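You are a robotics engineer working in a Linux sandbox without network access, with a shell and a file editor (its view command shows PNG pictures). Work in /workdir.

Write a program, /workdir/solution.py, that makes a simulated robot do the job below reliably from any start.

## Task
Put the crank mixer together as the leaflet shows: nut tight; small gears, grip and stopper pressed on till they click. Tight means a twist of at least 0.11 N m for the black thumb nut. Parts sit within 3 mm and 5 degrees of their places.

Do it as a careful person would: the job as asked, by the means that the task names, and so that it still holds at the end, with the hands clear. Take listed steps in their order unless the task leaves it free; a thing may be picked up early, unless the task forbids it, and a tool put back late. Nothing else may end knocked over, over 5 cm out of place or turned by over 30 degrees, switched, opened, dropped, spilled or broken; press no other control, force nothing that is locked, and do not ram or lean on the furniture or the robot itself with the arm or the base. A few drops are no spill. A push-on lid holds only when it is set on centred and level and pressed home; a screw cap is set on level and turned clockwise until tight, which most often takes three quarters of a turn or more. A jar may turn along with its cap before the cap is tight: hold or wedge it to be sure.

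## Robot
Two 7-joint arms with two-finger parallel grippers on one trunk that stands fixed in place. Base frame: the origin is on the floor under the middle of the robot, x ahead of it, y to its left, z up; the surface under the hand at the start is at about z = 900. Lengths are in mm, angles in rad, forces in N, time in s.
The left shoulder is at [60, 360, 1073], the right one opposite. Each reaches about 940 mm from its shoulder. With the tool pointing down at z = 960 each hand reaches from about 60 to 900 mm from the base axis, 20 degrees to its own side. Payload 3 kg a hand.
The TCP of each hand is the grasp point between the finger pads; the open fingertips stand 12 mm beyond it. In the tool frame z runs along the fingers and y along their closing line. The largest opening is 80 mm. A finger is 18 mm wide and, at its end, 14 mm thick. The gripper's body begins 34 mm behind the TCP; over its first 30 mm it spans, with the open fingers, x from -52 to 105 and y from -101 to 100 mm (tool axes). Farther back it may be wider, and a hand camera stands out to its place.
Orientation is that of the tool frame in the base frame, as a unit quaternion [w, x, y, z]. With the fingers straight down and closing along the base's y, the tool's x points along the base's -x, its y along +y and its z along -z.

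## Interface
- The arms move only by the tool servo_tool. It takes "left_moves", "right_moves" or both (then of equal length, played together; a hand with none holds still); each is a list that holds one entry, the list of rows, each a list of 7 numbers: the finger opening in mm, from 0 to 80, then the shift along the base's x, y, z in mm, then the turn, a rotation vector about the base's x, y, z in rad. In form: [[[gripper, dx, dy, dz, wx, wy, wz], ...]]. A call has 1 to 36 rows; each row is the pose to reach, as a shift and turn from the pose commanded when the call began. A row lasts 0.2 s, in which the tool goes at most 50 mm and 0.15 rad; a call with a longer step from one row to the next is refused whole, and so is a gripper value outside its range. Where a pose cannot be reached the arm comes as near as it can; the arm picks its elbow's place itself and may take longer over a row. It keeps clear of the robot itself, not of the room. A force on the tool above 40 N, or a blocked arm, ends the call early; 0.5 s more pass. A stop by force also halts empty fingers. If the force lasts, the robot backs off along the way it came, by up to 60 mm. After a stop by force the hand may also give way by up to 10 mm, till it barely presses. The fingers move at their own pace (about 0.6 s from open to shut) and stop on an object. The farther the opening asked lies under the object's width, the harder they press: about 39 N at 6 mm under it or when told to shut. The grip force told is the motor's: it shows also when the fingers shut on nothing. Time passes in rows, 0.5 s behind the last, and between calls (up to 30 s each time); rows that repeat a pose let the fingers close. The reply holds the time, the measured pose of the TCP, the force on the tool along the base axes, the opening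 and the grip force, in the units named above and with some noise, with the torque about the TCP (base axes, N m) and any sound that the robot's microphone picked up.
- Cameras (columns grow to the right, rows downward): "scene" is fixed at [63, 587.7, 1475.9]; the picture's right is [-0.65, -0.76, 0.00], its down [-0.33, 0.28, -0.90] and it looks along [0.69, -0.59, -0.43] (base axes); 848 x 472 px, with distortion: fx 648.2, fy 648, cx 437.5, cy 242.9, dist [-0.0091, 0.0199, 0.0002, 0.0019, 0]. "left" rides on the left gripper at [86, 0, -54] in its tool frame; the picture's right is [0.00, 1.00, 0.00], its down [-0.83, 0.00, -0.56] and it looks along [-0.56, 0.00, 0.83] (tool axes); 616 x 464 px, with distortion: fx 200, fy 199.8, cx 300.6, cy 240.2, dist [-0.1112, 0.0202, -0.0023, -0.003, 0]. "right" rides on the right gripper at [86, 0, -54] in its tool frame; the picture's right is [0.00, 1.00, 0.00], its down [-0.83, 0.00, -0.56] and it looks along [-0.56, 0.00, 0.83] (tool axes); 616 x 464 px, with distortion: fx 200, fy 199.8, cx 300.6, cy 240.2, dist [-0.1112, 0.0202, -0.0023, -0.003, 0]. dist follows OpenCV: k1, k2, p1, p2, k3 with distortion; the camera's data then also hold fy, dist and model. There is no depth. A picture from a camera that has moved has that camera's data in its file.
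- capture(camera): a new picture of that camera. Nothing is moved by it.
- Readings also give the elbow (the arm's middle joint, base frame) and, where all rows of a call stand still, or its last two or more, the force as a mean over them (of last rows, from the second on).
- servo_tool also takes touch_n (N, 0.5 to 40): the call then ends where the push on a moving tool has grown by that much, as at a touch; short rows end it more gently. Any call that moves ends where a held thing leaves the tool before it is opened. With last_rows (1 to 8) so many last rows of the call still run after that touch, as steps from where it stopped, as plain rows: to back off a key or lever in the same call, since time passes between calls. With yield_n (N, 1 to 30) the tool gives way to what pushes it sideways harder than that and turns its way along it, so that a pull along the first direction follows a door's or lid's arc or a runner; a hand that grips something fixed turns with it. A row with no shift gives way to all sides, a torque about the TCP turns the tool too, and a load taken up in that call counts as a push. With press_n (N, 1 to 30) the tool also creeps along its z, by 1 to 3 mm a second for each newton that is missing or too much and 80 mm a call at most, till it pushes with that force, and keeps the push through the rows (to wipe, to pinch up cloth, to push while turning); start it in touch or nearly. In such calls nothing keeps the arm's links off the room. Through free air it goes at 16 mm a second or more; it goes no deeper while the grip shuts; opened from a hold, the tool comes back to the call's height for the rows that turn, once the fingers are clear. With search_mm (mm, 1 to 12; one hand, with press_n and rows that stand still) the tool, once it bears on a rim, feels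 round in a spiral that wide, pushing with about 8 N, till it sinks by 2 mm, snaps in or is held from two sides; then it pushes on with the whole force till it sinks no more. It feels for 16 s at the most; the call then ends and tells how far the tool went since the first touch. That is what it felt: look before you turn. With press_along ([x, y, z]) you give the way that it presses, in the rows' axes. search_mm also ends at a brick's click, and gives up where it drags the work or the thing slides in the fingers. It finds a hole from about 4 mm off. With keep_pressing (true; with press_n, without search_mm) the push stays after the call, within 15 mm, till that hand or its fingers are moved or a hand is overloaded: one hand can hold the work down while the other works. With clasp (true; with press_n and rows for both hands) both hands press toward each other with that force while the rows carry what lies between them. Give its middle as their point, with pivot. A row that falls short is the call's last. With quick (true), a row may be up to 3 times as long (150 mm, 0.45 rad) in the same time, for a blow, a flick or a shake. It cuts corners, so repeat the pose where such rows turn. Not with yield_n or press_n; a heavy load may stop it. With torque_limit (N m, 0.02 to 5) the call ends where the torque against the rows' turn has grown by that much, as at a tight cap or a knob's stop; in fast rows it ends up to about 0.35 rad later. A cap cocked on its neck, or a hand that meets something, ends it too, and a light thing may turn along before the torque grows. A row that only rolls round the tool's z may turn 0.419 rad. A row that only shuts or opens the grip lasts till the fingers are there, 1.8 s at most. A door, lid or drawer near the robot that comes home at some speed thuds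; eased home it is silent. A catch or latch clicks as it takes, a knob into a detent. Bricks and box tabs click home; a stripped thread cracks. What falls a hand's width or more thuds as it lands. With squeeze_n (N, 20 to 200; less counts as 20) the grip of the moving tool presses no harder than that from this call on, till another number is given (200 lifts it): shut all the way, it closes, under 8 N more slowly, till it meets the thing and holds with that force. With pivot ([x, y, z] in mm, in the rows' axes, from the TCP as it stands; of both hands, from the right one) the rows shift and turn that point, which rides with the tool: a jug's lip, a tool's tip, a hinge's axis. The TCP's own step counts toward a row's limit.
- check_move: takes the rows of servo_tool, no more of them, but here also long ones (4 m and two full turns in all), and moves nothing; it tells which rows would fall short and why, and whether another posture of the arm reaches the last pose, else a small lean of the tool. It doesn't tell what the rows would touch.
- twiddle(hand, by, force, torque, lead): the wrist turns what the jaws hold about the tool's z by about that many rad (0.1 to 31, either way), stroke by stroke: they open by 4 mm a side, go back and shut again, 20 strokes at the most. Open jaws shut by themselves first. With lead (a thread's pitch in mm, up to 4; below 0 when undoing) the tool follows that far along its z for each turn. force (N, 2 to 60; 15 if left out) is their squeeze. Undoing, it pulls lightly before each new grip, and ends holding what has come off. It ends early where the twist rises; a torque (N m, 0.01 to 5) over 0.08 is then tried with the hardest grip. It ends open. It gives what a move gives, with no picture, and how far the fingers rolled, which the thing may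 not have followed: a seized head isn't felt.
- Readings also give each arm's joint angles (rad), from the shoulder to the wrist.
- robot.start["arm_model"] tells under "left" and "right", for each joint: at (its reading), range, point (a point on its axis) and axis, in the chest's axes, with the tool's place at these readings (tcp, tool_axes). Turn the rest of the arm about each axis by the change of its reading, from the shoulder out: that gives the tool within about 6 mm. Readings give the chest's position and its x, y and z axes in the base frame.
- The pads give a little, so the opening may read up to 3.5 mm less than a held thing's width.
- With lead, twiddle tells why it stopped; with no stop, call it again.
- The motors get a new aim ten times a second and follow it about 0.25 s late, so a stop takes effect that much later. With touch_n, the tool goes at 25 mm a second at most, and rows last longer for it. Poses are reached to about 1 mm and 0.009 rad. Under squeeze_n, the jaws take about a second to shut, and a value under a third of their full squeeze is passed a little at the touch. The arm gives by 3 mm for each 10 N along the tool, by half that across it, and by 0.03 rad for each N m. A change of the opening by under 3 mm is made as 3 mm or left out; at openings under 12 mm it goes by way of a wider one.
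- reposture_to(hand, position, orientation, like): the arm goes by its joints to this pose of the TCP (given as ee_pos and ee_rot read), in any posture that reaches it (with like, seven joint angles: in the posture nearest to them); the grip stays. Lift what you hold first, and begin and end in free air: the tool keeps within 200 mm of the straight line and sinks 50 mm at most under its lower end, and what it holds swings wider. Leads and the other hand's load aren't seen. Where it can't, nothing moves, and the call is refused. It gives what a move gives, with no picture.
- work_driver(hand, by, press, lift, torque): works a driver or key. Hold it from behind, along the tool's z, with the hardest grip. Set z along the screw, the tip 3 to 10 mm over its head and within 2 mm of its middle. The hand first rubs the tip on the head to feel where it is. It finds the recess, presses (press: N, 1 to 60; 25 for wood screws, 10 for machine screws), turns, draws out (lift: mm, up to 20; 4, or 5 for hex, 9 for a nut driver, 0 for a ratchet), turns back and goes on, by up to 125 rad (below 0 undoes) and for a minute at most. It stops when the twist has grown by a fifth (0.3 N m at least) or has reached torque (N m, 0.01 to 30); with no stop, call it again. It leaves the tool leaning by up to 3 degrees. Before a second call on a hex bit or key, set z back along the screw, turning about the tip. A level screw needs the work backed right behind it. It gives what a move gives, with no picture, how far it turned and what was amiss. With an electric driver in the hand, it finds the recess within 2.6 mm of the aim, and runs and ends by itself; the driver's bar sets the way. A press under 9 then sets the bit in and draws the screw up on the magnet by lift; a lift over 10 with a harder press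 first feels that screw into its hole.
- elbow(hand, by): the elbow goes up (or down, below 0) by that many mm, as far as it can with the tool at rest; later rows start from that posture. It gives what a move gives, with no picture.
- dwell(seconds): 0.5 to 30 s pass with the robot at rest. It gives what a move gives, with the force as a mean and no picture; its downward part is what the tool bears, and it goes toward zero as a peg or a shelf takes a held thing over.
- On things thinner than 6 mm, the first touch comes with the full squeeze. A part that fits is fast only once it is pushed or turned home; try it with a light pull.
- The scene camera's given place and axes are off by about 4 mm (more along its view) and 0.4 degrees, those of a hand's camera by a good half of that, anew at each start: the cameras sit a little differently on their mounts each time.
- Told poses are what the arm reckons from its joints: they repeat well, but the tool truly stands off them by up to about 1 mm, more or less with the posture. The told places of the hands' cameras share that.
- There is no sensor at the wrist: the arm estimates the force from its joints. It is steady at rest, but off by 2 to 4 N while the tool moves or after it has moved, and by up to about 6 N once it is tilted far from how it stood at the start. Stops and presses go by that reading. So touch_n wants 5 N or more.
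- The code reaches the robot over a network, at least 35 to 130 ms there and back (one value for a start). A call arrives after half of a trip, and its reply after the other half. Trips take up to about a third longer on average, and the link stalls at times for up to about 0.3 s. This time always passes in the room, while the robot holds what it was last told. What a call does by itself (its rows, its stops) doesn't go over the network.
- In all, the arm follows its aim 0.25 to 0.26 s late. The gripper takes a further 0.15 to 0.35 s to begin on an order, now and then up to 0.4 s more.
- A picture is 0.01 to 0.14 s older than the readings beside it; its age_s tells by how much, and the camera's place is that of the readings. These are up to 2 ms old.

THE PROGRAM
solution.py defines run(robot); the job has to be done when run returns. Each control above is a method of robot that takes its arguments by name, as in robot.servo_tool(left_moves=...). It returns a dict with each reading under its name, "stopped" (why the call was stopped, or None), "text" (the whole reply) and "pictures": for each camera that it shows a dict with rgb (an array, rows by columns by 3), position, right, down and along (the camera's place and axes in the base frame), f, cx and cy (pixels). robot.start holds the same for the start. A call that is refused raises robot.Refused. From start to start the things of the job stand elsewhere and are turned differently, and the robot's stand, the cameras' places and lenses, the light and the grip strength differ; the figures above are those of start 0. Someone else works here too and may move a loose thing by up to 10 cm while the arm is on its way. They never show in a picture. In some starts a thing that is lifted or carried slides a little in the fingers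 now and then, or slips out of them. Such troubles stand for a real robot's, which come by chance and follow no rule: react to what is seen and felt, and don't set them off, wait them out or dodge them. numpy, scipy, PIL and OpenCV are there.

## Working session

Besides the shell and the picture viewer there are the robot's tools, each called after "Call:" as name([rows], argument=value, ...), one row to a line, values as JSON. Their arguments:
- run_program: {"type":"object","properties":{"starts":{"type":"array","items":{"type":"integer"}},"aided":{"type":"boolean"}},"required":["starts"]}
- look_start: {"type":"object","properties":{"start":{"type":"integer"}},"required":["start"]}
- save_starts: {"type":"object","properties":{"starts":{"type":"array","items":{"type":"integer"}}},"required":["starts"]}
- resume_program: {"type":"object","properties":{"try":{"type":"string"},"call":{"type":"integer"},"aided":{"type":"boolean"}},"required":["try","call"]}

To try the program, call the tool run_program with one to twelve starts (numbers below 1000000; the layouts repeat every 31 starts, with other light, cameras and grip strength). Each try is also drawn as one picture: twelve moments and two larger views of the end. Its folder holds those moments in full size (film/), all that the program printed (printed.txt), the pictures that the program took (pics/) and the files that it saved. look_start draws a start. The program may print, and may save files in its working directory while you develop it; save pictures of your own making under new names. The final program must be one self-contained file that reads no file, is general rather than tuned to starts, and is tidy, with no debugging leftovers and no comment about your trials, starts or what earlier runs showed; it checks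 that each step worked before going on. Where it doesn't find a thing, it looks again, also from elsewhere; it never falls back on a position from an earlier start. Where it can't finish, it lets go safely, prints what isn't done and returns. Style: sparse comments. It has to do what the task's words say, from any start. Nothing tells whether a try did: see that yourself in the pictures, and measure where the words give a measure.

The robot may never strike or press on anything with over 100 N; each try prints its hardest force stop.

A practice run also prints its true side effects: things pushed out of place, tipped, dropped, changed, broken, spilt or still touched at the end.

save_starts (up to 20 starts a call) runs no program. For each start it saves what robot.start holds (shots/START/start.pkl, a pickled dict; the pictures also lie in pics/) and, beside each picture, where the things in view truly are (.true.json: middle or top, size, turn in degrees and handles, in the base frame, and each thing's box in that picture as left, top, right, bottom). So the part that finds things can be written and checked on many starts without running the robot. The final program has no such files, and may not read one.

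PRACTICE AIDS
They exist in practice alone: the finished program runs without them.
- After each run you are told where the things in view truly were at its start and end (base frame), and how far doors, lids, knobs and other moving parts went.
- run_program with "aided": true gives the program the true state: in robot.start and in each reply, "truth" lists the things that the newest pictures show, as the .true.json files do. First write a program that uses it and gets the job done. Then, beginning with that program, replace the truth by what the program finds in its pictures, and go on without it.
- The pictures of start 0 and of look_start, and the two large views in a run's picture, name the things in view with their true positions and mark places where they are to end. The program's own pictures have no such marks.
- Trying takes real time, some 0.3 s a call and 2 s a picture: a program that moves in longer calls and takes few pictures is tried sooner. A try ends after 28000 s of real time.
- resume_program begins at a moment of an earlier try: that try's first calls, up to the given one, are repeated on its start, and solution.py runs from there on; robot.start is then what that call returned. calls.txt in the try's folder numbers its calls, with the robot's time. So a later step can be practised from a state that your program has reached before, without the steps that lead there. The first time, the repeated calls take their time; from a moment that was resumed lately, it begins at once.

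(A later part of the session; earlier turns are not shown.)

```bash
cd /workdir; ls; wc -l src/*.py; cat dev/build.py; cat dev/ed.py
```

```text
dev
pics
runs
shots
solution.py
src
src_023
src_027
src_028
src_034
start0
tab.py
  275 src/a_geometry.py
  306 src/b_vision.py
  196 src/c_motion.py
  897 src/d_job.py
 1674 total
import glob,sys,re
src=''.join(open(f).read() for f in sorted(glob.glob('/workdir/src/[a-z]_*.py')))
if 'final' in sys.argv:
    src=''.join(l for l in src.splitlines(True) if not l.rstrip().endswith('# DEV'))
else:
    src+=open('/workdir/dev/hooks.py').read()
    for f in sys.argv[1:]: src+='\n'+open(f).read()
compile(src,'solution.py','exec')
open('/workdir/solution.py','w').write(src)
print(len(src.splitlines()),'lines')
def sub(f,a,b):
    f='/workdir/src/'+f; s=open(f).read(); assert s.count(a)==1,(f,a,s.count(a)); open(f,'w').write(s.replace(a,b))
def rep(f,start,end,new):
    f='/workdir/src/'+f; s=open(f).read(); assert s.count(start)==1,(start,s.count(start)); i=s.index(start); j=s.index(end,i+len(start)); open(f,'w').write(s[:i]+new+s[j:])
A,B,C,D='a_geometry.py','b_vision.py','c_motion.py','d_job.py'
```

```bash
cd /workdir; cat src/d_job.py
```

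```text
# ---------------------------------------------------------------- the job

TILTS = (0.0, 0.15, 0.3, -0.15, -0.3, -0.5, -0.7)
LEAN_OVER = -0.72  # the steepest tilt in which the fingers still reach the board
THREAD, LEAD, TIGHT = 7.5, 1.25, 0.11
SPAN = 738  # how far from its shoulder a hand works over the mixer
BETWEEN = np.array([0.635, -0.635, np.pi + 0.635, np.pi - 0.635])  # headings that fit between the lid's post and rails
LID_PLAY = np.radians(6)  # how far the beaters let the lid turn on the jar


class Part:
    """seat: its foot in the finished mixer. entry, release: heights of its foot just before it meets its pin or hole,
    and where it is let go. grip: the TCP's height over its foot. width: what the jaws then read.
    flank: for a part that can topple, the point and the width by which it is taken when it lies."""

    def __init__(self, shape, seat, entry, release, grip, width, across=False, clicks=False, flank=None):
        self.shape, self.seat, self.entry, self.release = shape, Pose(seat), entry, release
        self.grip, self.width, self.across, self.clicks, self.flank = grip, width, across, clicks, flank
        self.pose = self.held = self.reference = self.taken = None
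        self.fitted = self.done = self.upset = False

    @property
    def attitudes(self):
        if not (self.upset and self.flank):
            return {STANDING}
        return {STANDING, LYING} | {BEATER: set(), PINION: {SLUMPED, INVERTED}}.get(self.shape, {INVERTED})

    @property
    def gripped(self):
        return self.flank[1] if self.pose.lies else self.width

    @property
    def opening(self):
        return min(79.0, self.gripped + 20)


def leaflet():
    return [*(Part(BEATER, (0, y, 9), 43, 9, 76, 10.8, flank=((-16, 0, 32), 34)) for y in (-PIN_Y, PIN_Y)),
            Part(LID, (0, 0, 85), 114, 85, 40, 7.2),
            *(Part(PINION, (0, y, 97.5), 114, 104.5, 15, 15, clicks=True, flank=((0, 0, 11), 15))
              for y in (-PIN_Y, PIN_Y)),
            Part(WHEEL, (0, 0, 97), 145, 97, 30.5, 13),
            Part(COVER, (0, 0, 97), 145, 97, 15, 57.4, across=True),
            Part(CRANK, (0, 0, 114), 145, 114.5, 14, 23, across=True),
            Part(NUT, (0, 0, 127.5), 145, 127.5 + THREAD, 16, 21),
            Part(GRIP, (0, -THROW, 122), 145, 123.7, 29, 20.7, clicks=True, flank=((0, 0, 24), 20.7)),
            Part(STOPPER, (FILLER_X, 0, 90), 104, 91, 23, 19.7, clicks=True, flank=((0, 0, 18), 19.7))]


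class Job:
    def __init__(self, robot):
        self.robot = robot
        self.arms = [Arm(robot, 'left'), Arm(robot, 'right')]
        self.parts = leaflet()
        self.lid, self.cover, self.crank, self.nut, self.grip = (
            next(part for part in self.parts if part.shape is shape) for shape in (LID, COVER, CRANK, NUT, GRIP))
        self.board = self.active = self.load = None
        self.base = None  # the jar's foot, turned as the lid once that is on
        self.lid_turn = self.crank_turn = 0.0  # of the lid on the jar, and of the crank on the lid
        self.jar_yaw = 0.0  # as it stood before the nut was turned
        self.unscrewed = 0.0
        self.pegs = []
        self.unsure = False

    # ------------------------------------------------------------ what stands where

    def seat(self, part):
        swung = self.crank_turn if part in (self.crank, self.grip) else 0.0
        return self.base @ upright(0, 0, 0, swung) @ part.seat

    def things(self, *without):
        found = [(JAR, self.base)] if self.base and JAR not in without else []
        for part in self.parts:
            pose = self.seat(part) if part.fitted else self.active.tool @ part.held if part.held else part.pose
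            if pose and part not in without:
                found.append((part.shape, pose))
        return found

    def mixer(self):
        """The shape by which the mixer is best seen, its pose, and the things that may hide it."""
        fitted = [part for part in self.parts if part.fitted]
        if not self.lid.fitted:
            return JARS[len(fitted)], self.base, self.things(JAR, *fitted)
        fixed = [part for part in fitted if part.done and part.shape in (PINION, WHEEL, COVER, STOPPER)]
        shape = LID.joined([(RAILS, (0, 0, 0)), *((part.shape, part.seat.p - self.lid.seat.p) for part in fixed)])
        return shape, self.seat(self.lid), self.things(self.lid, *fixed)

    def obstacles(self, *without):
        things = self.things(self.load, *without) + [(PEG, peg) for peg in self.pegs]
        things += [(GLASS, self.base)] if self.base and JAR not in without else []
        return np.vstack([np.zeros((0, 3))] + [pose(shape.cloud) for shape, pose in things])

    def resting(self, shape, pose, tipped):
        return upright(*pose(shape.middle)[:2], self.board.top, pose.yaw) @ shape.resting(tipped)

    def apart(self, shape, pose, others):
        return all(norm((pose(shape.middle) - place(other.middle))[:2]) > 0.7 * (shape.girth + other.girth)
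                   for other, place in others)

    # ------------------------------------------------------------ looking

    def prepare(self):
        for arm in self.arms:
            arm.calibrate([])
        self.board = Board([arm.first_view for arm in self.arms])
        self.level_arms()
        views = []
        for arm in self.arms[::-1]:
            mine = self.overview(arm, 0)
            arm.calibrate(mine)
            views += mine
        self.survey(views)

    def level_arms(self):
        """Both hands touch the board till they agree on its height; from then on they reckon it alike."""
        felt = [np.inf, np.inf]
        for _ in range(6):
            higher = int(np.argmax(felt))
            felt[higher] = self.feel_board(self.arms[higher])
            if max(felt) < min(felt) + 3:
                self.board.top = felt[0]
                self.arms[1].bias, self.arms[1].trust = felt[0] - felt[1], 0
                return
        raise Trouble('the board is not felt where it is seen')

    def feel_board(self, arm):
        """The height of a bare spot near a front corner."""
        board = self.board
        spots = board.spots(10, 30)
        corner = np.array([board.low[0], board.middle[1] + arm.side * (board.high[1] - board.middle[1])])
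        room = np.array([norm(board.clutter - spot[:2]).min(initial=50) for spot in spots])
        spot = spots[np.argmin(norm(spots[:, :2] - corner) - 10 * room)]
        board.clutter = np.vstack([board.clutter, spot[:2]])
        stance = np.r_[spot + TIP * UP, 0, 0]
        self.use(arm)
        arm.opening = 0
        arm.go(raised(stance, 130), raised(stance, 62))
        felt = arm.tool.p[2] - TIP if arm.go(raised(stance, -15), touch_n=6) else np.inf
        trace(f'felt {felt:.1f}', arm)  # DEV
        arm.go(raised(stance, 130))
        return felt

    def overview(self, arm, round_):
        vantages = ([(-45, 280, 0), (-45, 90, 0)], [(0, 250, -0.9), (-20, 40, 0.9)], [(-110, 330, 0.5), (-110, 140, -0.4)])
        self.use(arm)
        arm.opening = 80
        views = []
        for dx, dy, heading in vantages[round_]:
            x, y = self.board.middle + (dx, arm.side * dy)
            self.travel(arm, np.array([x, y, self.board.top + 205, arm.side * heading, 0]))
            views.append(arm.look())
        return views

    def survey(self, views=()):
        """Finds the mixer and the loose parts, looking from further places while something is missing."""
        views = list(views)
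        for round_ in range(6):
            if round_ or not views:
                views = views[-8:] + [view for arm in self.arms for view in self.overview(arm, round_ % 3)]
            missing = self.take_stock(views)
            if not missing:
                return
        raise Missing('not found: ' + ', '.join(missing))

    def take_stock(self, views):
        loose = [part for part in self.parts if not part.fitted]
        for part in loose:
            part.pose = None
        found = self.search(self.mixer()[0], views, self.board.top + self.lid.fitted * self.lid.seat.p[2], [], {STANDING})
        if not found:
            return ['mixer jar']
        self.rebase(found[0])
        for shape in (LID, COVER, CRANK, WHEEL, GRIP, PINION, NUT, STOPPER, BEATER):
            wanted = [part for part in loose if part.shape is shape]
            if wanted:
                attitudes = set.union(*(part.attitudes for part in wanted))
                found = self.search(shape, views, self.board.top, self.things(), attitudes)
                found = sorted(found[:len(wanted)], key=lambda pose: (pose.lies, norm(pose.p - self.base.p)))
                for part, pose in zip(wanted, found):
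                    part.pose = pose
        if not self.pegs and all(part.pose for part in loose):
            self.pegs = [part.pose for part in loose if part.shape is BEATER]
        for part in loose:
            part.upset |= not part.pose
        return [part.shape.name for part in loose if not part.pose]

    def search(self, shape, views, z, others, attitudes):
        """The two likeliest places of a shape, by how well they suit several pictures."""
        rated = []
        for tipped in attitudes:
            if shape is BEATER:
                rated += [(quality(shape, pose, views, others) - (0.16 if pose.lies else 0.09), [], pose)
                          for pose in find_beaters(views, self.board, others, tipped == LYING)]
                continue
            for pose in (pose for view in views for pose in find_painted(shape, view, self.board, z, others, tipped)[:3]):
                near = sorted(views, key=lambda view: norm(view.eye - pose.p))[:3]
                scores = sorted(likeness(view, shape, pose, others) for view in near)
                least = 0.6 if tipped and shape is PINION else 0.53 if tipped == INVERTED else 0.45
                rated.append((np.mean(scores[1:]) - least, near[:2], pose))
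        chosen = []
        for score, near, pose in sorted(rated, key=lambda rating: -rating[0]):
            if score > 0 and len(chosen) < 2 and self.apart(shape, pose, others + [(shape, p) for p in chosen]):
                swing = max(0.1, shape.disc * shape.period / 2)
                chosen.append(settle(shape, pose, near, others, swing=swing) if near else pose)
        return chosen

    def rebase(self, pose):
        """Takes the jar's or the fitted lid's pose as the mixer's."""
        before = self.base or Pose()
        turned = wrap(pose.yaw - before.yaw, np.pi)
        self.base = upright(*pose.p[:2], self.board.top, before.yaw + turned)
        if self.lid.fitted and norm(self.base.p - before.p) < 15:
            self.lid_turn = np.clip(self.lid_turn + turned, -LID_PLAY, LID_PLAY)

    def track_mixer(self, view):
        """Updates the mixer's pose from a close picture; gives how far it was off."""
        before, (shape, pose, others) = self.base, self.mixer()
        near = scan(shape, [pose], lattice(around(24, 1.2), around(24, 1.2), [0]), [view], others)
        pins_hidden = self.load and not self.lid.fitted and norm(near.p - pose.p) < 4
        pose = settle(shape, near, [view], others, swing=0 if pins_hidden else 0.15)
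        if self.lid.fitted:
            turned = settle(shape, near, [view], others, swing=0.7)
            if quality(shape, turned, [view], others) > quality(shape, pose, [view], others) + 0.03:
                pose = turned
        note('track', shape, pose, view, others)  # DEV
        if quality(shape, pose, [view], others) < 0.22:
            others = self.things(JAR, *[part for part in self.parts if part.fitted])
            found = find_painted(shape, view, self.board, pose.p[2], others)
            pose = max([pose, *found], key=lambda pose: quality(shape, pose, [view], others))
            note('track again', shape, pose, view, others)  # DEV
            if quality(shape, pose, [view], others) < 0.17 or norm((pose.p - before.p)[:2]) > 130:
                raise Lost('the mixer is not where it was')
        self.rebase(pose)
        rim = circle(30, 0)
        return norm(self.base(rim) - before(rim)).max()

    def check_jar(self, view, reach):
        """For pictures that show only a part of the jar: makes sure that this is still in its place."""
        others = self.things(JAR)
        if len(edges_in(view, JAR, self.base, others)[0]) > 60:
            pose = scan(JAR, [self.base], lattice(around(reach, 0.7), around(reach, 0.7), [0]), [view], others)
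            note('check', JAR, pose, view, others)  # DEV
            if quality(JAR, pose, [view], others) < 0.14:
                raise Lost('the mixer is not where it was')

    def track_crank(self, view):
        """Updates where the crank's pin stands; gives the heading of the crank as a whole."""
        shape = CRANK_WITH_GRIP if self.grip.fitted else CRANK
        others = self.things(self.crank, self.grip if self.grip.fitted else None)
        pose = settle(shape, self.seat(self.crank), [view], others, reach=0.8, swing=0.7)
        note('crank', shape, pose, view, others)  # DEV
        if quality(shape, pose, [view], others) < 0.12:
            raise Trouble('the crank is not seen on the mixer')
        pin = self.base.inv()(pose((0, -THROW, 0)))
        self.crank_turn = np.arctan2(pin[0], -pin[1])
        return pose.yaw

    def track_part(self, part, view):
        """Updates a loose part's pose from a close picture; gives how far it was off."""
        shape, before, others = part.shape, part.pose, self.things(part)
        if shape is BEATER:
            pose = settle(shape, before, [view], others, reach=4, swing=0.2 if before.lies else QUARTER / 2)
            seen = quality(shape, pose, [view], others) > 0.1
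        else:
            steep = (view.eye - before.p)[2] > 0.87 * norm(view.eye - before.p)  # from above, both ends look alike
            flipped = {STANDING if before.tipped == INVERTED else INVERTED} if steep else set()
            found = [settle(shape, before, [view], others, reach=4)]
            if part.upset or evidence(view, shape, found[0], others) < 1:
                for tipped in part.attitudes - flipped:
                    found += find_painted(shape, view, self.board, self.board.top, others, tipped)
            scores = [evidence(view, shape, pose, others, 3) * self.apart(shape, pose, others) -
                      0.15 * (steep and pose.tipped != before.tipped) for pose in found]
            pose = found[np.argmax(scores)]
            seen = self.apart(shape, pose, others) and evidence(view, shape, pose, others) > 0.7
        if not seen:
            raise Lost('it is not where it was')
        part.pose, ends = pose, [(0, 0, 0), shape.height * UP]
        note('part', shape, part.pose, view, others)  # DEV
        return norm(pose(ends) - before(ends)).max()

    def seen_in_hand(self, part, view, held, play=0):
        """The held part's pose in the tool's frame, and how well it fits. With play it may have swung and slid,
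        and sit that far to a side."""
< truncated lines 286-598 >
...t in spots[np.argsort(norm(spots - start.p) + spots[:, 0])]:
            for heading in QUARTER * np.array([0, 0.5, -0.5, 1, -1]):
                goal, *askew = (upright(*spot, heading + a) @ shape.resting(LYING) for a in (0, 0.12, -0.12))
                if off_path(cloud, goal.p, goal(shape.height * UP)).min() < shape.radius + 8:
                    continue
                for arm, stance in holds:
                    laid = np.r_[(goal @ start.inv())(stance[:3]), stance[3] + heading - start.yaw, stance[4]]
                    options = self.rated(arm, [laid], part.opening, cloud, 2.5, 30, 0)
                    if options and all(self.leanings(arm, part, pose, cloud) for pose in askew):
                        self.pick(arm, part, stance)
                        return self.put_down(arm, part, options[0][1])

    def drag_part(self, part):
        """Slides a flat part along under the fingertips."""
        start, cloud = part.pose, self.obstacles(part)
        room = min(part.shape.radius + 2, norm((cloud - start.p)[:, :2]).min() - 1)
        goal = next((pose for pose in self.open_spots(part)
                     if off_path(cloud, start.p, pose.p).min() > room and self.plan(part, pose)), None)
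        if not goal:
            return
        tops = [(x, y, 17) for x, y in ((0, 30), (0, -30), (-17, 0))] if part is self.cover else [(0, -22, 8)]
        stances = [fingertips(start(top), heading, tilt) for top in tops for heading in HEADINGS for tilt in (*TILTS, 0.45)]
        arm, stance = self.best_stance(stances, 0, cloud, 3, goal.p - start.p)
        self.use(arm)
        arm.opening = 0
        self.travel(arm, raised(stance, 60))
        if self.track_part(part, arm.look()) > 8:
            raise Trouble('it has been moved')
        stance[:3] += part.pose.p - start.p
        arm.go(raised(stance, 22))
        arm.go(raised(stance, -4), touch_n=6)
        arm.press(6, way=goal.p - part.pose.p)
        trace('dragged', arm, arm.tool.p[2] - stance[2])  # DEV
        arm.go(raised(arm.stance, 60))
        part.pose = goal
        self.track_part(part, arm.look())

    def place_jar(self, blocked=None):
        """Slides the mixer to where both hands work over it and have room beside it, if it doesn't stand so."""
        for _ in range(3):
            here = self.base.p
            spots = np.vstack([here, self.board.spots(4, JAR.radius + 10)])
            cost = norm(spots - here)
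            for arm in self.arms:
                cost += 40 * np.maximum(0, norm((spots - arm.shoulder)[:, :2]) - SPAN)
                cost += 3 * np.maximum(0, norm((spots - arm.shoulder)[:, :2]) + 14 * (arm.side > 0) - SPAN)
            for part in self.parts:
                if not part.fitted and part.pose.lies:
                    cost += 12 * np.maximum(0, 185 - norm(spots - part.pose(part.flank[0])))
                elif not part.fitted and part.shape is not BEATER:
                    cost += (15 if part is blocked else 4) * np.maximum(0, 128 - norm(spots - part.pose.p))
            cloud = self.obstacles(JAR, *[part for part in self.parts if part.fitted])
            free = (i for i in np.argsort(cost) if not i or off_path(cloud, here, spots[i]).min() > JAR.radius + 2)
            best = next(free)
            if cost[0] - cost[best] < 100:
                return
            self.drag_jar(spots[best])

    def drag_jar(self, goal):
        """By its rim or, once the lid is on, by the top of the lid's post."""
        if self.lid.fitted:
            top = self.nut if self.nut.fitted else self.lid
            width, stances = top.width, [fingertips(self.base((0, 0, 130)), h, tilt) for h in HEADINGS for tilt in TILTS[:3]]
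        else:
            width, stances = 3.2, [fingertips(self.base.p + turn(UP * a) @ (58.5, 0, 70), a + side)
                                   for a in HEADINGS for side in (QUARTER, -QUARTER)]
        cloud = self.obstacles(JAR, *[part for part in self.parts if part.fitted and part.shape not in (BEATER, GRIP)])
        arm, stance = self.best_stance(stances, 34, cloud, 4, goal - self.base.p)
        self.use(arm)
        arm.opening = 34
        self.travel(arm, raised(stance, 45), descend=False)
        before = self.base.p
        if self.track_mixer(arm.look()) > 8:
            return
        stance[:3] += self.base.p - before
        arm.go(raised(stance, 28))
        self.close_on(arm, stance, width)
        arm.go(stance + np.r_[goal - self.base.p, 0, 0], touch_n=15)
        self.base = self.base.moved((arm.tool.p - stance[:3]) * (1, 1, 0))
        self.let_go(arm, 34, 45)
        self.track_mixer(arm.look())

    def surround_nut(self, arm):
        """Opens the fingers, winds the wrist back and sets them round the nut."""
        arm.ease()
        arm.jaws(34)
        heading = arm.bearing(self.base.p) + arm.roll_range[1]
        height = self.nut.seat.p[2] + self.nut.grip + 1.5 + self.unscrewed * LEAD / (2 * np.pi)
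        if norm(arm.tool.p - self.base((0, 0, height))) > 10:
            self.travel(arm, np.r_[self.base((0, 0, height + 20)), heading, 0])
        arm.roll(heading - arm.stance[3])
        arm.go(np.r_[self.base((0, 0, height)), heading, 0])

    def screw(self, arm):
        """One stroke of the wrist down the nut's thread."""
        stroke = min(self.unscrewed, arm.stance[3] - arm.bearing(self.base.p) - arm.roll_range[0])
        arm.roll(-stroke, press_n=4)
        self.unscrewed -= stroke
        trace(f'stroke {self.unscrewed:.1f}', arm, arm.tool.p[2] - self.board.top)  # DEV

    def tighten(self):
        """Screws the nut down, then turns on till the wrist feels the twist. Bearing down keeps the jar from turning."""
        arm = self.active
        for _ in range(24):
            self.surround_nut(arm)
            if self.unscrewed > 0:
                arm.shut_on(self.nut.width)
                self.screw(arm)
                continue
            start = arm.stance
            idle = arm.mean_twist()
            arm.go(start)
            arm.shut_on(self.nut.width)
            twist = arm.mean_twist(press_n=7) - idle
            trace(f'twist {twist:.3f} idle {idle:.3f}', arm, arm.tool.p[2] - self.board.top)  # DEV
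            if twist >= TIGHT:
                return self.let_go(arm, 34)
            self.unscrewed = 1.5 * (twist < TIGHT / 2)
        raise Trouble('it does not come tight')

    def press_home(self, part):
        """Presses on the part's top with the shut fingers till it clicks."""
        arm = self.active
        top = self.seat(part)((0, 0, part.shape.height + TIP))
        stances = [np.r_[top, heading, 0] for heading in arm.stance[3] + HEADINGS]
        cloud = self.obstacles()
        options = self.rated(arm, stances, 0, cloud[norm((cloud - top)[:, :2]) > 12], 0.5, 10, arm.stance[3])
        if not options:
            raise Trouble('there is no room to press it')
        stance = options[0][1]
        arm.jaws(0)
        self.travel(arm, raised(stance, 12)) if abs(stance[3] - arm.stance[3]) > 0.1 else arm.go(raised(stance, 12))
        arm.go(raised(stance, -4), touch_n=6)
        trace('top', arm, arm.tool.p[2] - stance[2])  # DEV
        proud = arm.tool.p[2] - stance[2]
        felt = proud > -1.2
        if felt and proud < 8:
            for force in (20, 30):
                if not arm.clicked:
                    arm.press(force)
                    trace(f'press {force}', arm, arm.tool.p[2] - stance[2])  # DEV
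            if not arm.clicked:
                arm.go(raised(arm.stance, -8), touch_n=6)
        arm.go(raised(stance, 25))
        if not (felt or arm.clicked):
            part.fitted = False
            raise Lost('it is not felt on its seat')
        if not arm.clicked:
            raise Trouble('it did not click')

    def seen_fitted(self, part, view):
        """The part's pose on its seat, None if it isn't there."""
        self.track_mixer(view)
        if part is self.crank:
            self.track_crank(view)
        shape, others = part.shape, self.things(part)
        pose = settle(shape, self.seat(part), [view], others, reach=2, swing=QUARTER / 2 if shape is BEATER else 0.1)
        fit = quality(shape, pose, [view], others)
        note(f'fitted {fit + (shape is not BEATER and likeness(view, shape, pose)):.2f}', shape, pose, view, others)  # DEV
        seen = fit > 0.14 if shape is BEATER else fit + likeness(view, shape, pose) > 0.45
        return pose if seen and norm(pose.p - self.seat(part).p) < 6 else None

    def finish(self, part):
        if part is self.nut:
            self.tighten()
        pose = self.seen_fitted(part, self.active.look()) or self.seen_fitted(part, self.look_from(QUARTER / 2))
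        if not pose:
            part.fitted = False
            raise Lost('it is not on its seat')
        askew = wrap(pose.yaw - self.base.yaw, QUARTER)
        if part.shape is BEATER and abs(askew) > 0.06:
            axis = self.seat(part).p
            stances = [fingertips(axis + (part.grip - TIP) * UP, heading, tilt) for heading in HEADINGS for tilt in TILTS]
            self.nudge(part, stances, axis, -askew)
            raise Trouble('it sat askew')
        if part.clicks:
            self.press_home(part)
        part.done = True

    def assemble(self, part):
        if not part.fitted:
            self.fit(part)
        self.finish(part)

    def look_from(self, heading):
        """A picture of the mixer from aslant above, which also shows the near edge of the jar's foot."""
        arm = self.active
        arm.opening = 79
        self.travel(arm, np.r_[self.base.p + turn(UP * heading) @ (-40, 0, 190), heading, 0])
        return arm.look()

    def inspect(self):
        """Measures from two sides how the lid and the crank are turned; gives the way from the lid's axis to the jar's."""
        offsets, yaws = [], []
        for heading in sorted((-QUARTER / 2, QUARTER / 2), key=lambda heading: abs(heading - self.active.stance[3])):
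            view = self.look_from(heading)
            self.track_mixer(view)
            yaws.append((self.base.yaw, self.track_crank(view)))
            others = self.things(JAR)
            jar = settle(FOOT, self.base, [view], others)
            note('foot', JAR, jar, view, others)  # DEV
            if quality(FOOT, jar, [view], others) > 0.3:
                offsets.append((jar.p - self.base.p) * (1, 1, 0))
        lid, crank = np.mean(np.unwrap(yaws, axis=0), 0)
        self.rebase(upright(*self.base.p, lid))
        self.crank_turn = wrap(crank - lid)
        if self.lid_turn < -0.7 * LID_PLAY:
            self.lid_turn = -LID_PLAY
        return np.mean(offsets or [np.zeros(3)], 0)

    def nudge(self, part, stances, axis, by, shift=0.0):
        """Grips a fitted part in one of the stances, turns it about an upright axis and shifts it."""
        arm, stance = self.best_stance(stances, part.opening, self.obstacles(), 1.5)
        self.use(arm)
        arm.opening = part.opening
        self.travel(arm, raised(stance, 22))
        self.close_on(arm, stance, part.width)
        arm.go(*[np.r_[axis + turn(UP * by * k) @ (stance[:3] - axis) + shift * k, stance[3] + by * k, stance[4]]
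                 for k in (1 / 3, 2 / 3, 1)], touch_n=15)
        self.let_go(arm, part.width + 12, 35)

    def square_up(self):
        """Turning the nut drags the crank round, the lid through its play, and at times the jar: all are set straight."""
        for angle, distance in np.linspace((0.025, 1.0), (0.043, 2.5), 7):
            offset = self.inspect()
            spun = wrap(self.base.yaw - self.lid_turn - self.jar_yaw)
            swing = self.grip.fitted * (self.crank_turn + self.lid_turn / 2)
            trace(f'square jar {np.degrees(spun):.1f} lid {np.degrees(self.lid_turn):.1f} crank {np.degrees(self.crank_turn):.1f} offset {offset}', self.active)  # DEV
            stances = [np.r_[self.base((0, y, 116)), self.base.yaw + side, 0]
                       for y in (0, 12, 25) for side in (QUARTER, -QUARTER)]
            if abs(spun) > 0.35:
                self.nudge(self.cover, stances, self.base.p, -0.6 * np.sign(spun))
            elif abs(self.lid_turn) > angle or norm(offset) > distance:
                self.nudge(self.cover, stances, self.base.p, -self.lid_turn, offset)
            elif abs(swing) > angle:
                stances = [np.r_[self.seat(self.grip)((0, 0, self.grip.grip)), heading, 0] for heading in HEADINGS]
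                self.nudge(self.grip, stances, self.base.p, -swing)
            else:
                return
        if self.grip.fitted:
            raise Trouble('the lid and the crank do not stay straight')

    def recover(self):
        """Frees the hand after a step that failed, and looks afresh where something is not as it was."""
        arm, part = self.active, self.load
        if part and arm.holding and not part.fitted:
            stance = None if part.shape is BEATER else self.free_stance(arm, part, part.held)
            self.put_down(arm, part, part.taken if stance is None else stance)
        elif part:
            # Lost right over its seat, a part has most likely dropped into place; this is checked next.
            in_place = part is not self.nut and norm((arm.tool.p - self.seat(part).p)[:2]) < 4
            part.fitted |= in_place
            for twin in self.parts:
                twin.upset |= twin.shape is part.shape
            self.unsure |= not in_place
            self.let_go(arm, part.opening)
        if self.unsure:
            self.survey()
            self.unsure = False

    def persist(self, name, tries, step, *arguments):
        for _ in range(tries):
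            try:
                self.recover()
                return step(*arguments)
            except Trouble as trouble:
                print(f'{name}: {trouble}')
                self.unsure |= isinstance(trouble, Lost)
        raise Trouble(f'gave up on the {name}')

    def carry_out(self):
        self.prepare()
        for part in self.parts:
            self.persist(part.shape.name, 12, self.assemble, part)
            if part in (self.nut, self.parts[-1]):
                self.persist('alignment', 3, self.square_up)

    def withdraw(self):
        """Sets down whatever is still held, and takes the hand away."""
        arm = self.active
        try:
            if self.load:
                if arm.holding:
                    arm.go(raised(arm.stance, self.board.top - arm.stance[2]), touch_n=7)
                self.let_go(arm, self.load.opening)
            if arm:
                self.park(arm)
        except Trouble as trouble:
            print(f'The hand is not clear: {trouble}')


def run(robot):
    job = Job(robot)
    try:
        job.carry_out()
        print('The mixer is assembled.')
    except (Trouble, Missing, robot.Refused) as trouble:
        left = ', '.join(part.shape.name for part in job.parts if not part.done)
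        print(f'Stopped: {trouble}. Not fitted: {left or "none"}')
    job.withdraw()
```

```bash
cd /workdir; sed -n 284,602p src/d_job.py
```

```text
        """The held part's pose in the tool's frame, and how well it fits. With play it may have swung and slid,
        and sit that far to a side."""
        shape, tool = part.shape, view.tool
        pads = tool.moved(tool.R @ (0, 0, 4))
        pose = tool @ held
        if play:
            spins = around(0.12, 0.04) if shape.period else [0]
            drops = np.arange(0, 8 if part.pose.tipped else shape.height - part.grip + TIP - 2, 7)
            poses = [pads @ Pose(R=turn((0, pitch, spin))) @ pads.inv() @ pose.moved(-drop * UP)
                     for pitch in around(0.36, 1.5 / shape.span) for spin in spins for drop in drops]
            pose = scan(shape, poses, lattice(around(play, 1), around(3, 1)) @ [tool.R[:, 0], UP], [view])
        spin = 0.02 if shape.period else 1e-4
        pose = refine(shape, pose, [view], (1, 0.3, 1, 1e-4, 0.05, spin) if play else (1, 0.3, 0.02, 1e-4, 1e-4, spin),
                      frame=pads)
        return tool.inv() @ pose, quality(shape, pose, [view])

    def keep_hold(self, part, view):
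        """Keeps how the part looks in the fingers. If it didn't stand level, the picture alone tells how it is held."""
        looked, fit = self.seen_in_hand(part, view, part.held)
        if fit < 0.22 or fit < 0.4 and part.shape.span > 30:
            askew, askew_fit = self.seen_in_hand(part, view, part.held, 3)
            if askew_fit > fit + 0.12:
                part.held, looked, fit = askew, askew, askew_fit
        part.reference = (part.held, looked, fit)

    def track_hold(self, part, view):
        """Follows the part if it slides in the fingers, by comparing with how it looked when it was gripped."""
        held, looked, fit = part.reference
        steady, steady_fit = self.seen_in_hand(part, view, looked)
        steady_fit -= 0.08 * max(0, norm(steady.p - looked.p) - 1)
        slid, slid_fit = self.seen_in_hand(part, view, looked, 1) if steady_fit < 0.72 * fit else (steady, 0)
        has_slid = slid_fit > steady_fit + 0.08
        part.held = (slid if has_slid else steady) @ looked.inv() @ held
        note_hold(part, view, fit, steady_fit, slid_fit, steady, slid, has_slid)  # DEV
        return has_slid

    # ------------------------------------------------------------ planning

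    def rated(self, arm, stances, opening, cloud, least, rise, heading, reluctance=0.1):
        """Those of the stances that the arm can take and leave upward, with their costs, cheapest first."""
        found = []
        for stance in stances:
            stance = arm.unwound(stance)
            if stance is None or not (arm.reaches(stance) and arm.reaches(raised(stance, rise))):
                continue
            body = tool_at(stance)(BODY.cloud)
            floor = np.where(body[:, 0] < self.board.low[0] - 8, COUNTER + 10, self.board.top + 2)
            room = min(clearance(stance, opening, cloud), (body[:, 2] - floor).min())
            overhang = body[:, 0].max() - self.board.high[0]
            if room >= least and overhang < 75:
                found.append((15 / min(room + 3, 15) + 4 * abs(stance[4]) + reluctance * abs(stance[3] - heading) +
                              max(0, overhang - 30) / 10 + max(0, arm.stretch(stance) - 690) / 20, stance))
        return sorted(found, key=lambda option: option[0])

    def best_stance(self, stances, opening, cloud, least, way=np.zeros(3)):
        """The arm and the stance in which to take hold of something and move it that way."""
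        options = [(cost + 2 * (arm is not self.active), arm, stance) for arm in self.arms
                   for cost, stance in self.rated(arm, stances, opening, cloud, least, 12, arm.stance[3])]
        for _, arm, stance in sorted(options, key=lambda option: option[0]):
            if self.rated(arm, [stance + np.r_[way, 0, 0]], opening, cloud, least, 12, 0):
                return arm, stance
        raise Trouble('no hand can get at it')

    def grasps(self, arm, part, pose, tilts, cloud):
        point = pose((0, 0, part.grip - TIP))
        headings = pose.yaw + np.array([QUARTER, -QUARTER]) if part.across else HEADINGS
        if part.shape is PINION:
            headings = np.r_[self.base.yaw + BETWEEN, HEADINGS]
        if pose.tipped:
            point = np.maximum(pose(part.flank[0]) - 9 * UP, (-np.inf, -np.inf, self.board.top + 1.3))
            headings = pose.yaw + np.array([0, np.pi]) if pose.lies else HEADINGS
        stances = [fingertips(point, heading, tilt) for heading in headings for tilt in tilts]
        return self.rated(arm, stances, part.opening, cloud, 2.5, 35 if part.shape is BEATER else 10, arm.stance[3])

    def leanings(self, arm, part, pose, cloud):
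        """Grasps from which a tipped part can be turned up; over a lying one the hand leans from its top end."""
        return [(cost, stance) for cost, stance in self.grasps(arm, part, pose, [LEAN_OVER], cloud)
                if not pose.lies or abs(wrap(stance[3] - pose.yaw)) < QUARTER]

    def placings(self, arm, part, held, goal, cloud, rise, heading, least=0.8):
        """Ways to hold the part upright at the goal, turned as the goal where that shows."""
        headings, opening = heading + HEADINGS, part.gripped + 10
        if part.shape is PINION and goal.p[2] > self.seat(self.lid).p[2]:
            headings, opening = goal.yaw + BETWEEN, part.gripped
        elif part.shape.period:
            facing = (tool_at(carrying(held, goal.p, 0)) @ held).yaw
            headings = goal.yaw - facing + np.arange(0, 2 * np.pi - 0.1, part.shape.period)
        stances = [carrying(held, goal.p, h) for h in headings]
        return self.rated(arm, stances, opening, cloud, least, rise, heading, 3 if part.shape is BEATER else 1.5)

    def fittings(self, arm, part, held, cloud, heading, least=0.8):
        goal = self.seat(part).moved((part.release - part.seat.p[2]) * UP)
        return self.placings(arm, part, held, goal, cloud, self.clear_height(part) - part.release, heading, least)

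    def clear_height(self, part):
        """The height over the board at which the part's foot passes over the mixer as it now is."""
        tops = [other.seat.p[2] + other.shape.height for other in self.parts if other.fitted]
        return max(part.entry, max(tops + [GLASS.height]) + 7)

    def plan(self, part, pose):
        """The arm and the grasp with which a part standing at this pose can be fitted, or None."""
        if pose.tipped:
            return None
        before, part.pose = part.pose, pose
        cloud, best = self.obstacles(), (np.inf, None)
        part.pose = before
        for arm in self.arms:
            for cost, stance in self.grasps(arm, part, pose, TILTS[:1] if part.shape in (NUT, PINION) else TILTS, cloud):
                cost += 0.5 * (arm is not self.active)
                if cost > best[0] - 1:
                    break
                for more, _ in self.fittings(arm, part, tool_at(stance).inv() @ pose, cloud, stance[3])[:1]:
                    best = min(best, (cost + more, (arm, stance)), key=lambda option: option[0])
        return best[1]

    def open_spots(self, part):
        """Places with room for the part to stand, the nearest first. Standing it up is easiest at the front edge."""
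        spots = self.board.spots(14, part.shape.radius + 12)
        for shape, pose in self.things(part) + [(PEG, peg) for peg in self.pegs]:
            gap = shape.radius + part.shape.radius + (30 if shape is JAR else 9)
            spots = spots[off_path(spots, pose.p, pose(shape.height * UP)) > gap]
        seat = self.seat(part).p
        handy = np.array([any(norm((np.array([spot, seat]) - arm.shoulder)[:, :2]).max() < SPAN + 8 for arm in self.arms)
                          for spot in spots])
        cost = norm(spots - part.pose.p) + 300 * ~handy + 3 * bool(part.pose.tipped) * spots[:, 0]
        return [upright(*spot, part.pose.yaw) for spot in spots[np.argsort(cost)][:90]]

    def free_stance(self, arm, part, held):
        """A stance for standing the part on an open spot from where it can be fitted, or None."""
        cloud = self.obstacles(part)
        for pose in self.open_spots(part):
            options = self.placings(arm, part, held, pose, cloud, 12, arm.stance[3])
            if options and self.plan(part, pose):
                return options[0][1]
        return None

    # ------------------------------------------------------------ moving

    def use(self, arm):
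        if self.active not in (None, arm):
            self.park(self.active)
        self.active = arm
        if arm.wandered:
            self.park(arm)
            trace(f'wandered {np.array(arm.joints)}', arm)  # DEV
            arm.raise_elbow()
            trace(f'raised {np.array(arm.joints)}', arm)  # DEV

    def park(self, arm):
        self.travel(arm, np.array([470, 370 * arm.side, COUNTER + 300, -0.3 * arm.side, 0]))

    def travel(self, arm, goal, descend=True):
        """Up, across over everything in between, and down to the goal. A load gets room to slide in the fingers."""
        start, cloud = arm.stance, self.obstacles()
        carried = [BODY.corners, FINGER.corners] + ([self.load.held(self.load.shape.corners)] if self.load else [])
        hang = max(stance[2] - tool_at(stance)(np.vstack(carried))[:, 2].min() for stance in (start, goal))
        highest = cloud[off_path(cloud, start, goal) < 135, 2].max(initial=self.board.top + 40)
        level = highest + hang + (22 if self.load else 9)
        up, over = (raised(stance, max(0, level - stance[2])) for stance in (start, goal))
        arm.go(up, over, goal) if descend else arm.go(up, over)

    def close_on(self, arm, stance, width):
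        """Lowers the open fingers round something and shuts them."""
        if arm.go(stance, touch_n=10) and arm.tool.p[2] > stance[2] + 2:
            raise Lost('the fingers met something on their way down')
        arm.shut_on(width)

    def let_go(self, arm, opening, rise=30):
        arm.ease()
        arm.jaws(opening)
        if self.load:
            self.load.held, self.load = None, None
        arm.go(raised(arm.stance, rise))

    def pick(self, arm, part, stance):
        self.use(arm)
        arm.opening = part.opening
        lift = max(part.shape.height + 30 - part.grip, 25)
        self.travel(arm, raised(stance, lift), descend=False)
        for below in (0, 12):
            before, view = part.pose, arm.look()
            if not below:
                self.check_jar(view, 3)
            if self.track_part(part, view) > 8:
                raise Trouble('it has been moved')
            stance[:2] = (part.pose @ before.inv())(stance[:3])[:2]
            stance[3] += wrap(part.pose.yaw - before.yaw, np.pi) * (part.across or before.lies)
            arm.go(raised(stance, lift - below))
        self.close_on(arm, stance, part.gripped)

        # The fingers centre the part, and square it if it has flat sides.
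        held = arm.tool.inv() @ part.pose
        level = tool_at(np.r_[0, 0, 0, stance[3:]])
        yaw = stance[3] + QUARTER + np.pi * round((part.pose.yaw - stance[3] - QUARTER) / np.pi)
        part.held = Pose(held.p * (1, 0, 1), level.R.T @ (turn(UP * yaw) if part.shape is COVER else part.pose.R))
        self.load, part.taken, arm.holding, arm.clicked = part, stance, True, False
        self.keep_hold(part, arm.look())

    def put_down(self, arm, part, stance):
        def aim():
            if goal.tipped or part.shape is PINION:
                return stance
            return carrying(part.held, np.r_[goal.p[:2], self.board.top], stance[3])

        goal = tool_at(stance) @ part.reference[0]
        self.travel(arm, raised(aim(), 30))
        self.track_hold(part, arm.look())
        stance = aim()
        arm.go(raised(stance, 27))
        if not self.lower(arm, stance) and part.shape is BEATER:
            raise Trouble('it does not come to rest')
        pose = arm.tool @ part.held
        part.pose = self.resting(part.shape, pose, goal.tipped)
        self.let_go(arm, arm.width + 12, pose(part.shape.corners)[:, 2].max() + 32 - stance[2])
        if goal.tipped:
            self.track_part(part, arm.look())

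    def lower(self, arm, stance, within=4.5, onto=True):
        """Lowers the load till it rests, feeling for the hole if it is held up; says whether it arrived."""
        stance = stance.copy()
        for force in (7, 11, 12):
            if force == 12:
                arm.press(8, search_mm=3)
                stance[:2] = arm.tool.p[:2]
            arm.go(raised(stance, -8 * onto), touch_n=force)
            trace('lower', arm, arm.tool.p[2] - stance[2])  # DEV
            if arm.tool.p[2] - stance[2] < within:
                return True
        return False

    def bring_over(self, arm, part):
        """Carries the part to just above its seat, and gives the stance in which it is let go."""
        def aim():
            options = self.fittings(arm, part, part.held, self.obstacles(), arm.stance[3], -1)
            if not options:
                raise Trouble('there is no way to its seat with this hold')
            return options[0][1]

        clear, entry = self.clear_height(part) - part.release, part.entry - part.release
        for _ in range(4):
            self.travel(arm, raised(aim(), clear), descend=False)
            if self.check_aim(arm, part) > 8:
                continue
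            if arm.stance[2] - aim()[2] > entry + 12:
                arm.go(raised(aim(), clear), raised(aim(), entry))
                if self.check_aim(arm, part) > 4:
                    continue
            stance = aim()
            arm.go(raised(stance, entry))
            return stance
        raise Lost('the mixer does not stay in place')

    def check_aim(self, arm, part):
        view = arm.look()
        if self.track_hold(part, view) and part.shape in (NUT, PINION):
            raise Trouble('it has slid in the fingers')
        if part is self.lid:
            self.check_jar(view, 1.4)
            return 0
        moved = self.track_mixer(view)
        if part is self.grip:
            self.track_crank(view)
        return moved

    def fit(self, part):
        if not self.lid.fitted:
            self.place_jar()
        remedies = [self.shift, self.lay_ready, self.shift] * bool(part.pose.tipped) + [self.shift, self.place_jar]
        while not (plan := self.plan(part, part.pose)):
            if not remedies:
                raise Lost('no hand can bring it to its seat')
            remedies.pop(0)(part)
        arm, stance = plan
        trace(f'plan {part.shape.name} {stance.round(2)}', arm)  # DEV
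        self.pick(arm, part, stance)
        for _ in range(2):
            stance = self.bring_over(arm, part)
            note_aim(part, self.seat(part), arm)  # DEV
            if self.lower(arm, stance, min(4.5, (part.entry - part.release) / 4), onto=part.shape is not PINION):
                break
            arm.go(raised(arm.stance, 12))
        else:
            raise Lost('it does not go onto its seat')
        part.fitted = True
        if part is self.nut:
            self.base = upright(*(arm.tool @ part.held).p[:2], self.board.top, self.base.yaw)
            self.jar_yaw = self.base.yaw - self.lid_turn
            self.unscrewed = 2 * np.pi * THREAD / LEAD + 0.15
            self.screw(arm)
        else:
            self.let_go(arm, part.width + (6 if part.shape is PINION else 10), part.shape.height + 22 - part.grip + TIP)

    def shift(self, part):
        """Moves a part to a spot from where it can be fitted. A tipped one is also turned up by a quarter turn."""
        if part.across:
            return self.drag_part(part)
        pose, cloud = part.pose, self.obstacles()
        for arm in sorted(self.arms, key=lambda arm: norm(arm.shoulder - pose.p)):
            holds = self.leanings(arm, part, pose, cloud) if pose.tipped else self.grasps(arm, part, pose, TILTS, cloud)
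            for _, stance in holds[:2]:
                as_lying = upright(*stance[:4]) @ Pose((-16, 0, 0), turn((0, QUARTER, 0)))
                start = as_lying if pose.tipped == INVERTED else self.resting(part.shape, pose, pose.tipped)
                goal = self.free_stance(arm, part, tool_at(stance).inv() @ start)
                if goal is not None:
                    self.pick(arm, part, stance)
                    return self.put_down(arm, part, goal)

    def lay_ready(self, part):
        """Lays a toppled part where and how a hand can lean over its top."""
        shape, start, cloud = part.shape, part.pose, self.obstacles(part)
        if not start.lies:
            return
        holds = [(arm, stance) for arm in self.arms for _, stance in self.grasps(arm, part, start, TILTS, cloud)[:4]]
        spots = self.board.spots(25, shape.span + 15)
        for spot in spots[np.argsort(norm(spots - start.p) + spots[:, 0])]:
            for heading in QUARTER * np.array([0, 0.5, -0.5, 1, -1]):
                goal, *askew = (upright(*spot, heading + a) @ shape.resting(LYING) for a in (0, 0.12, -0.12))
                if off_path(cloud, goal.p, goal(shape.height * UP)).min() < shape.radius + 8:
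                    continue
```

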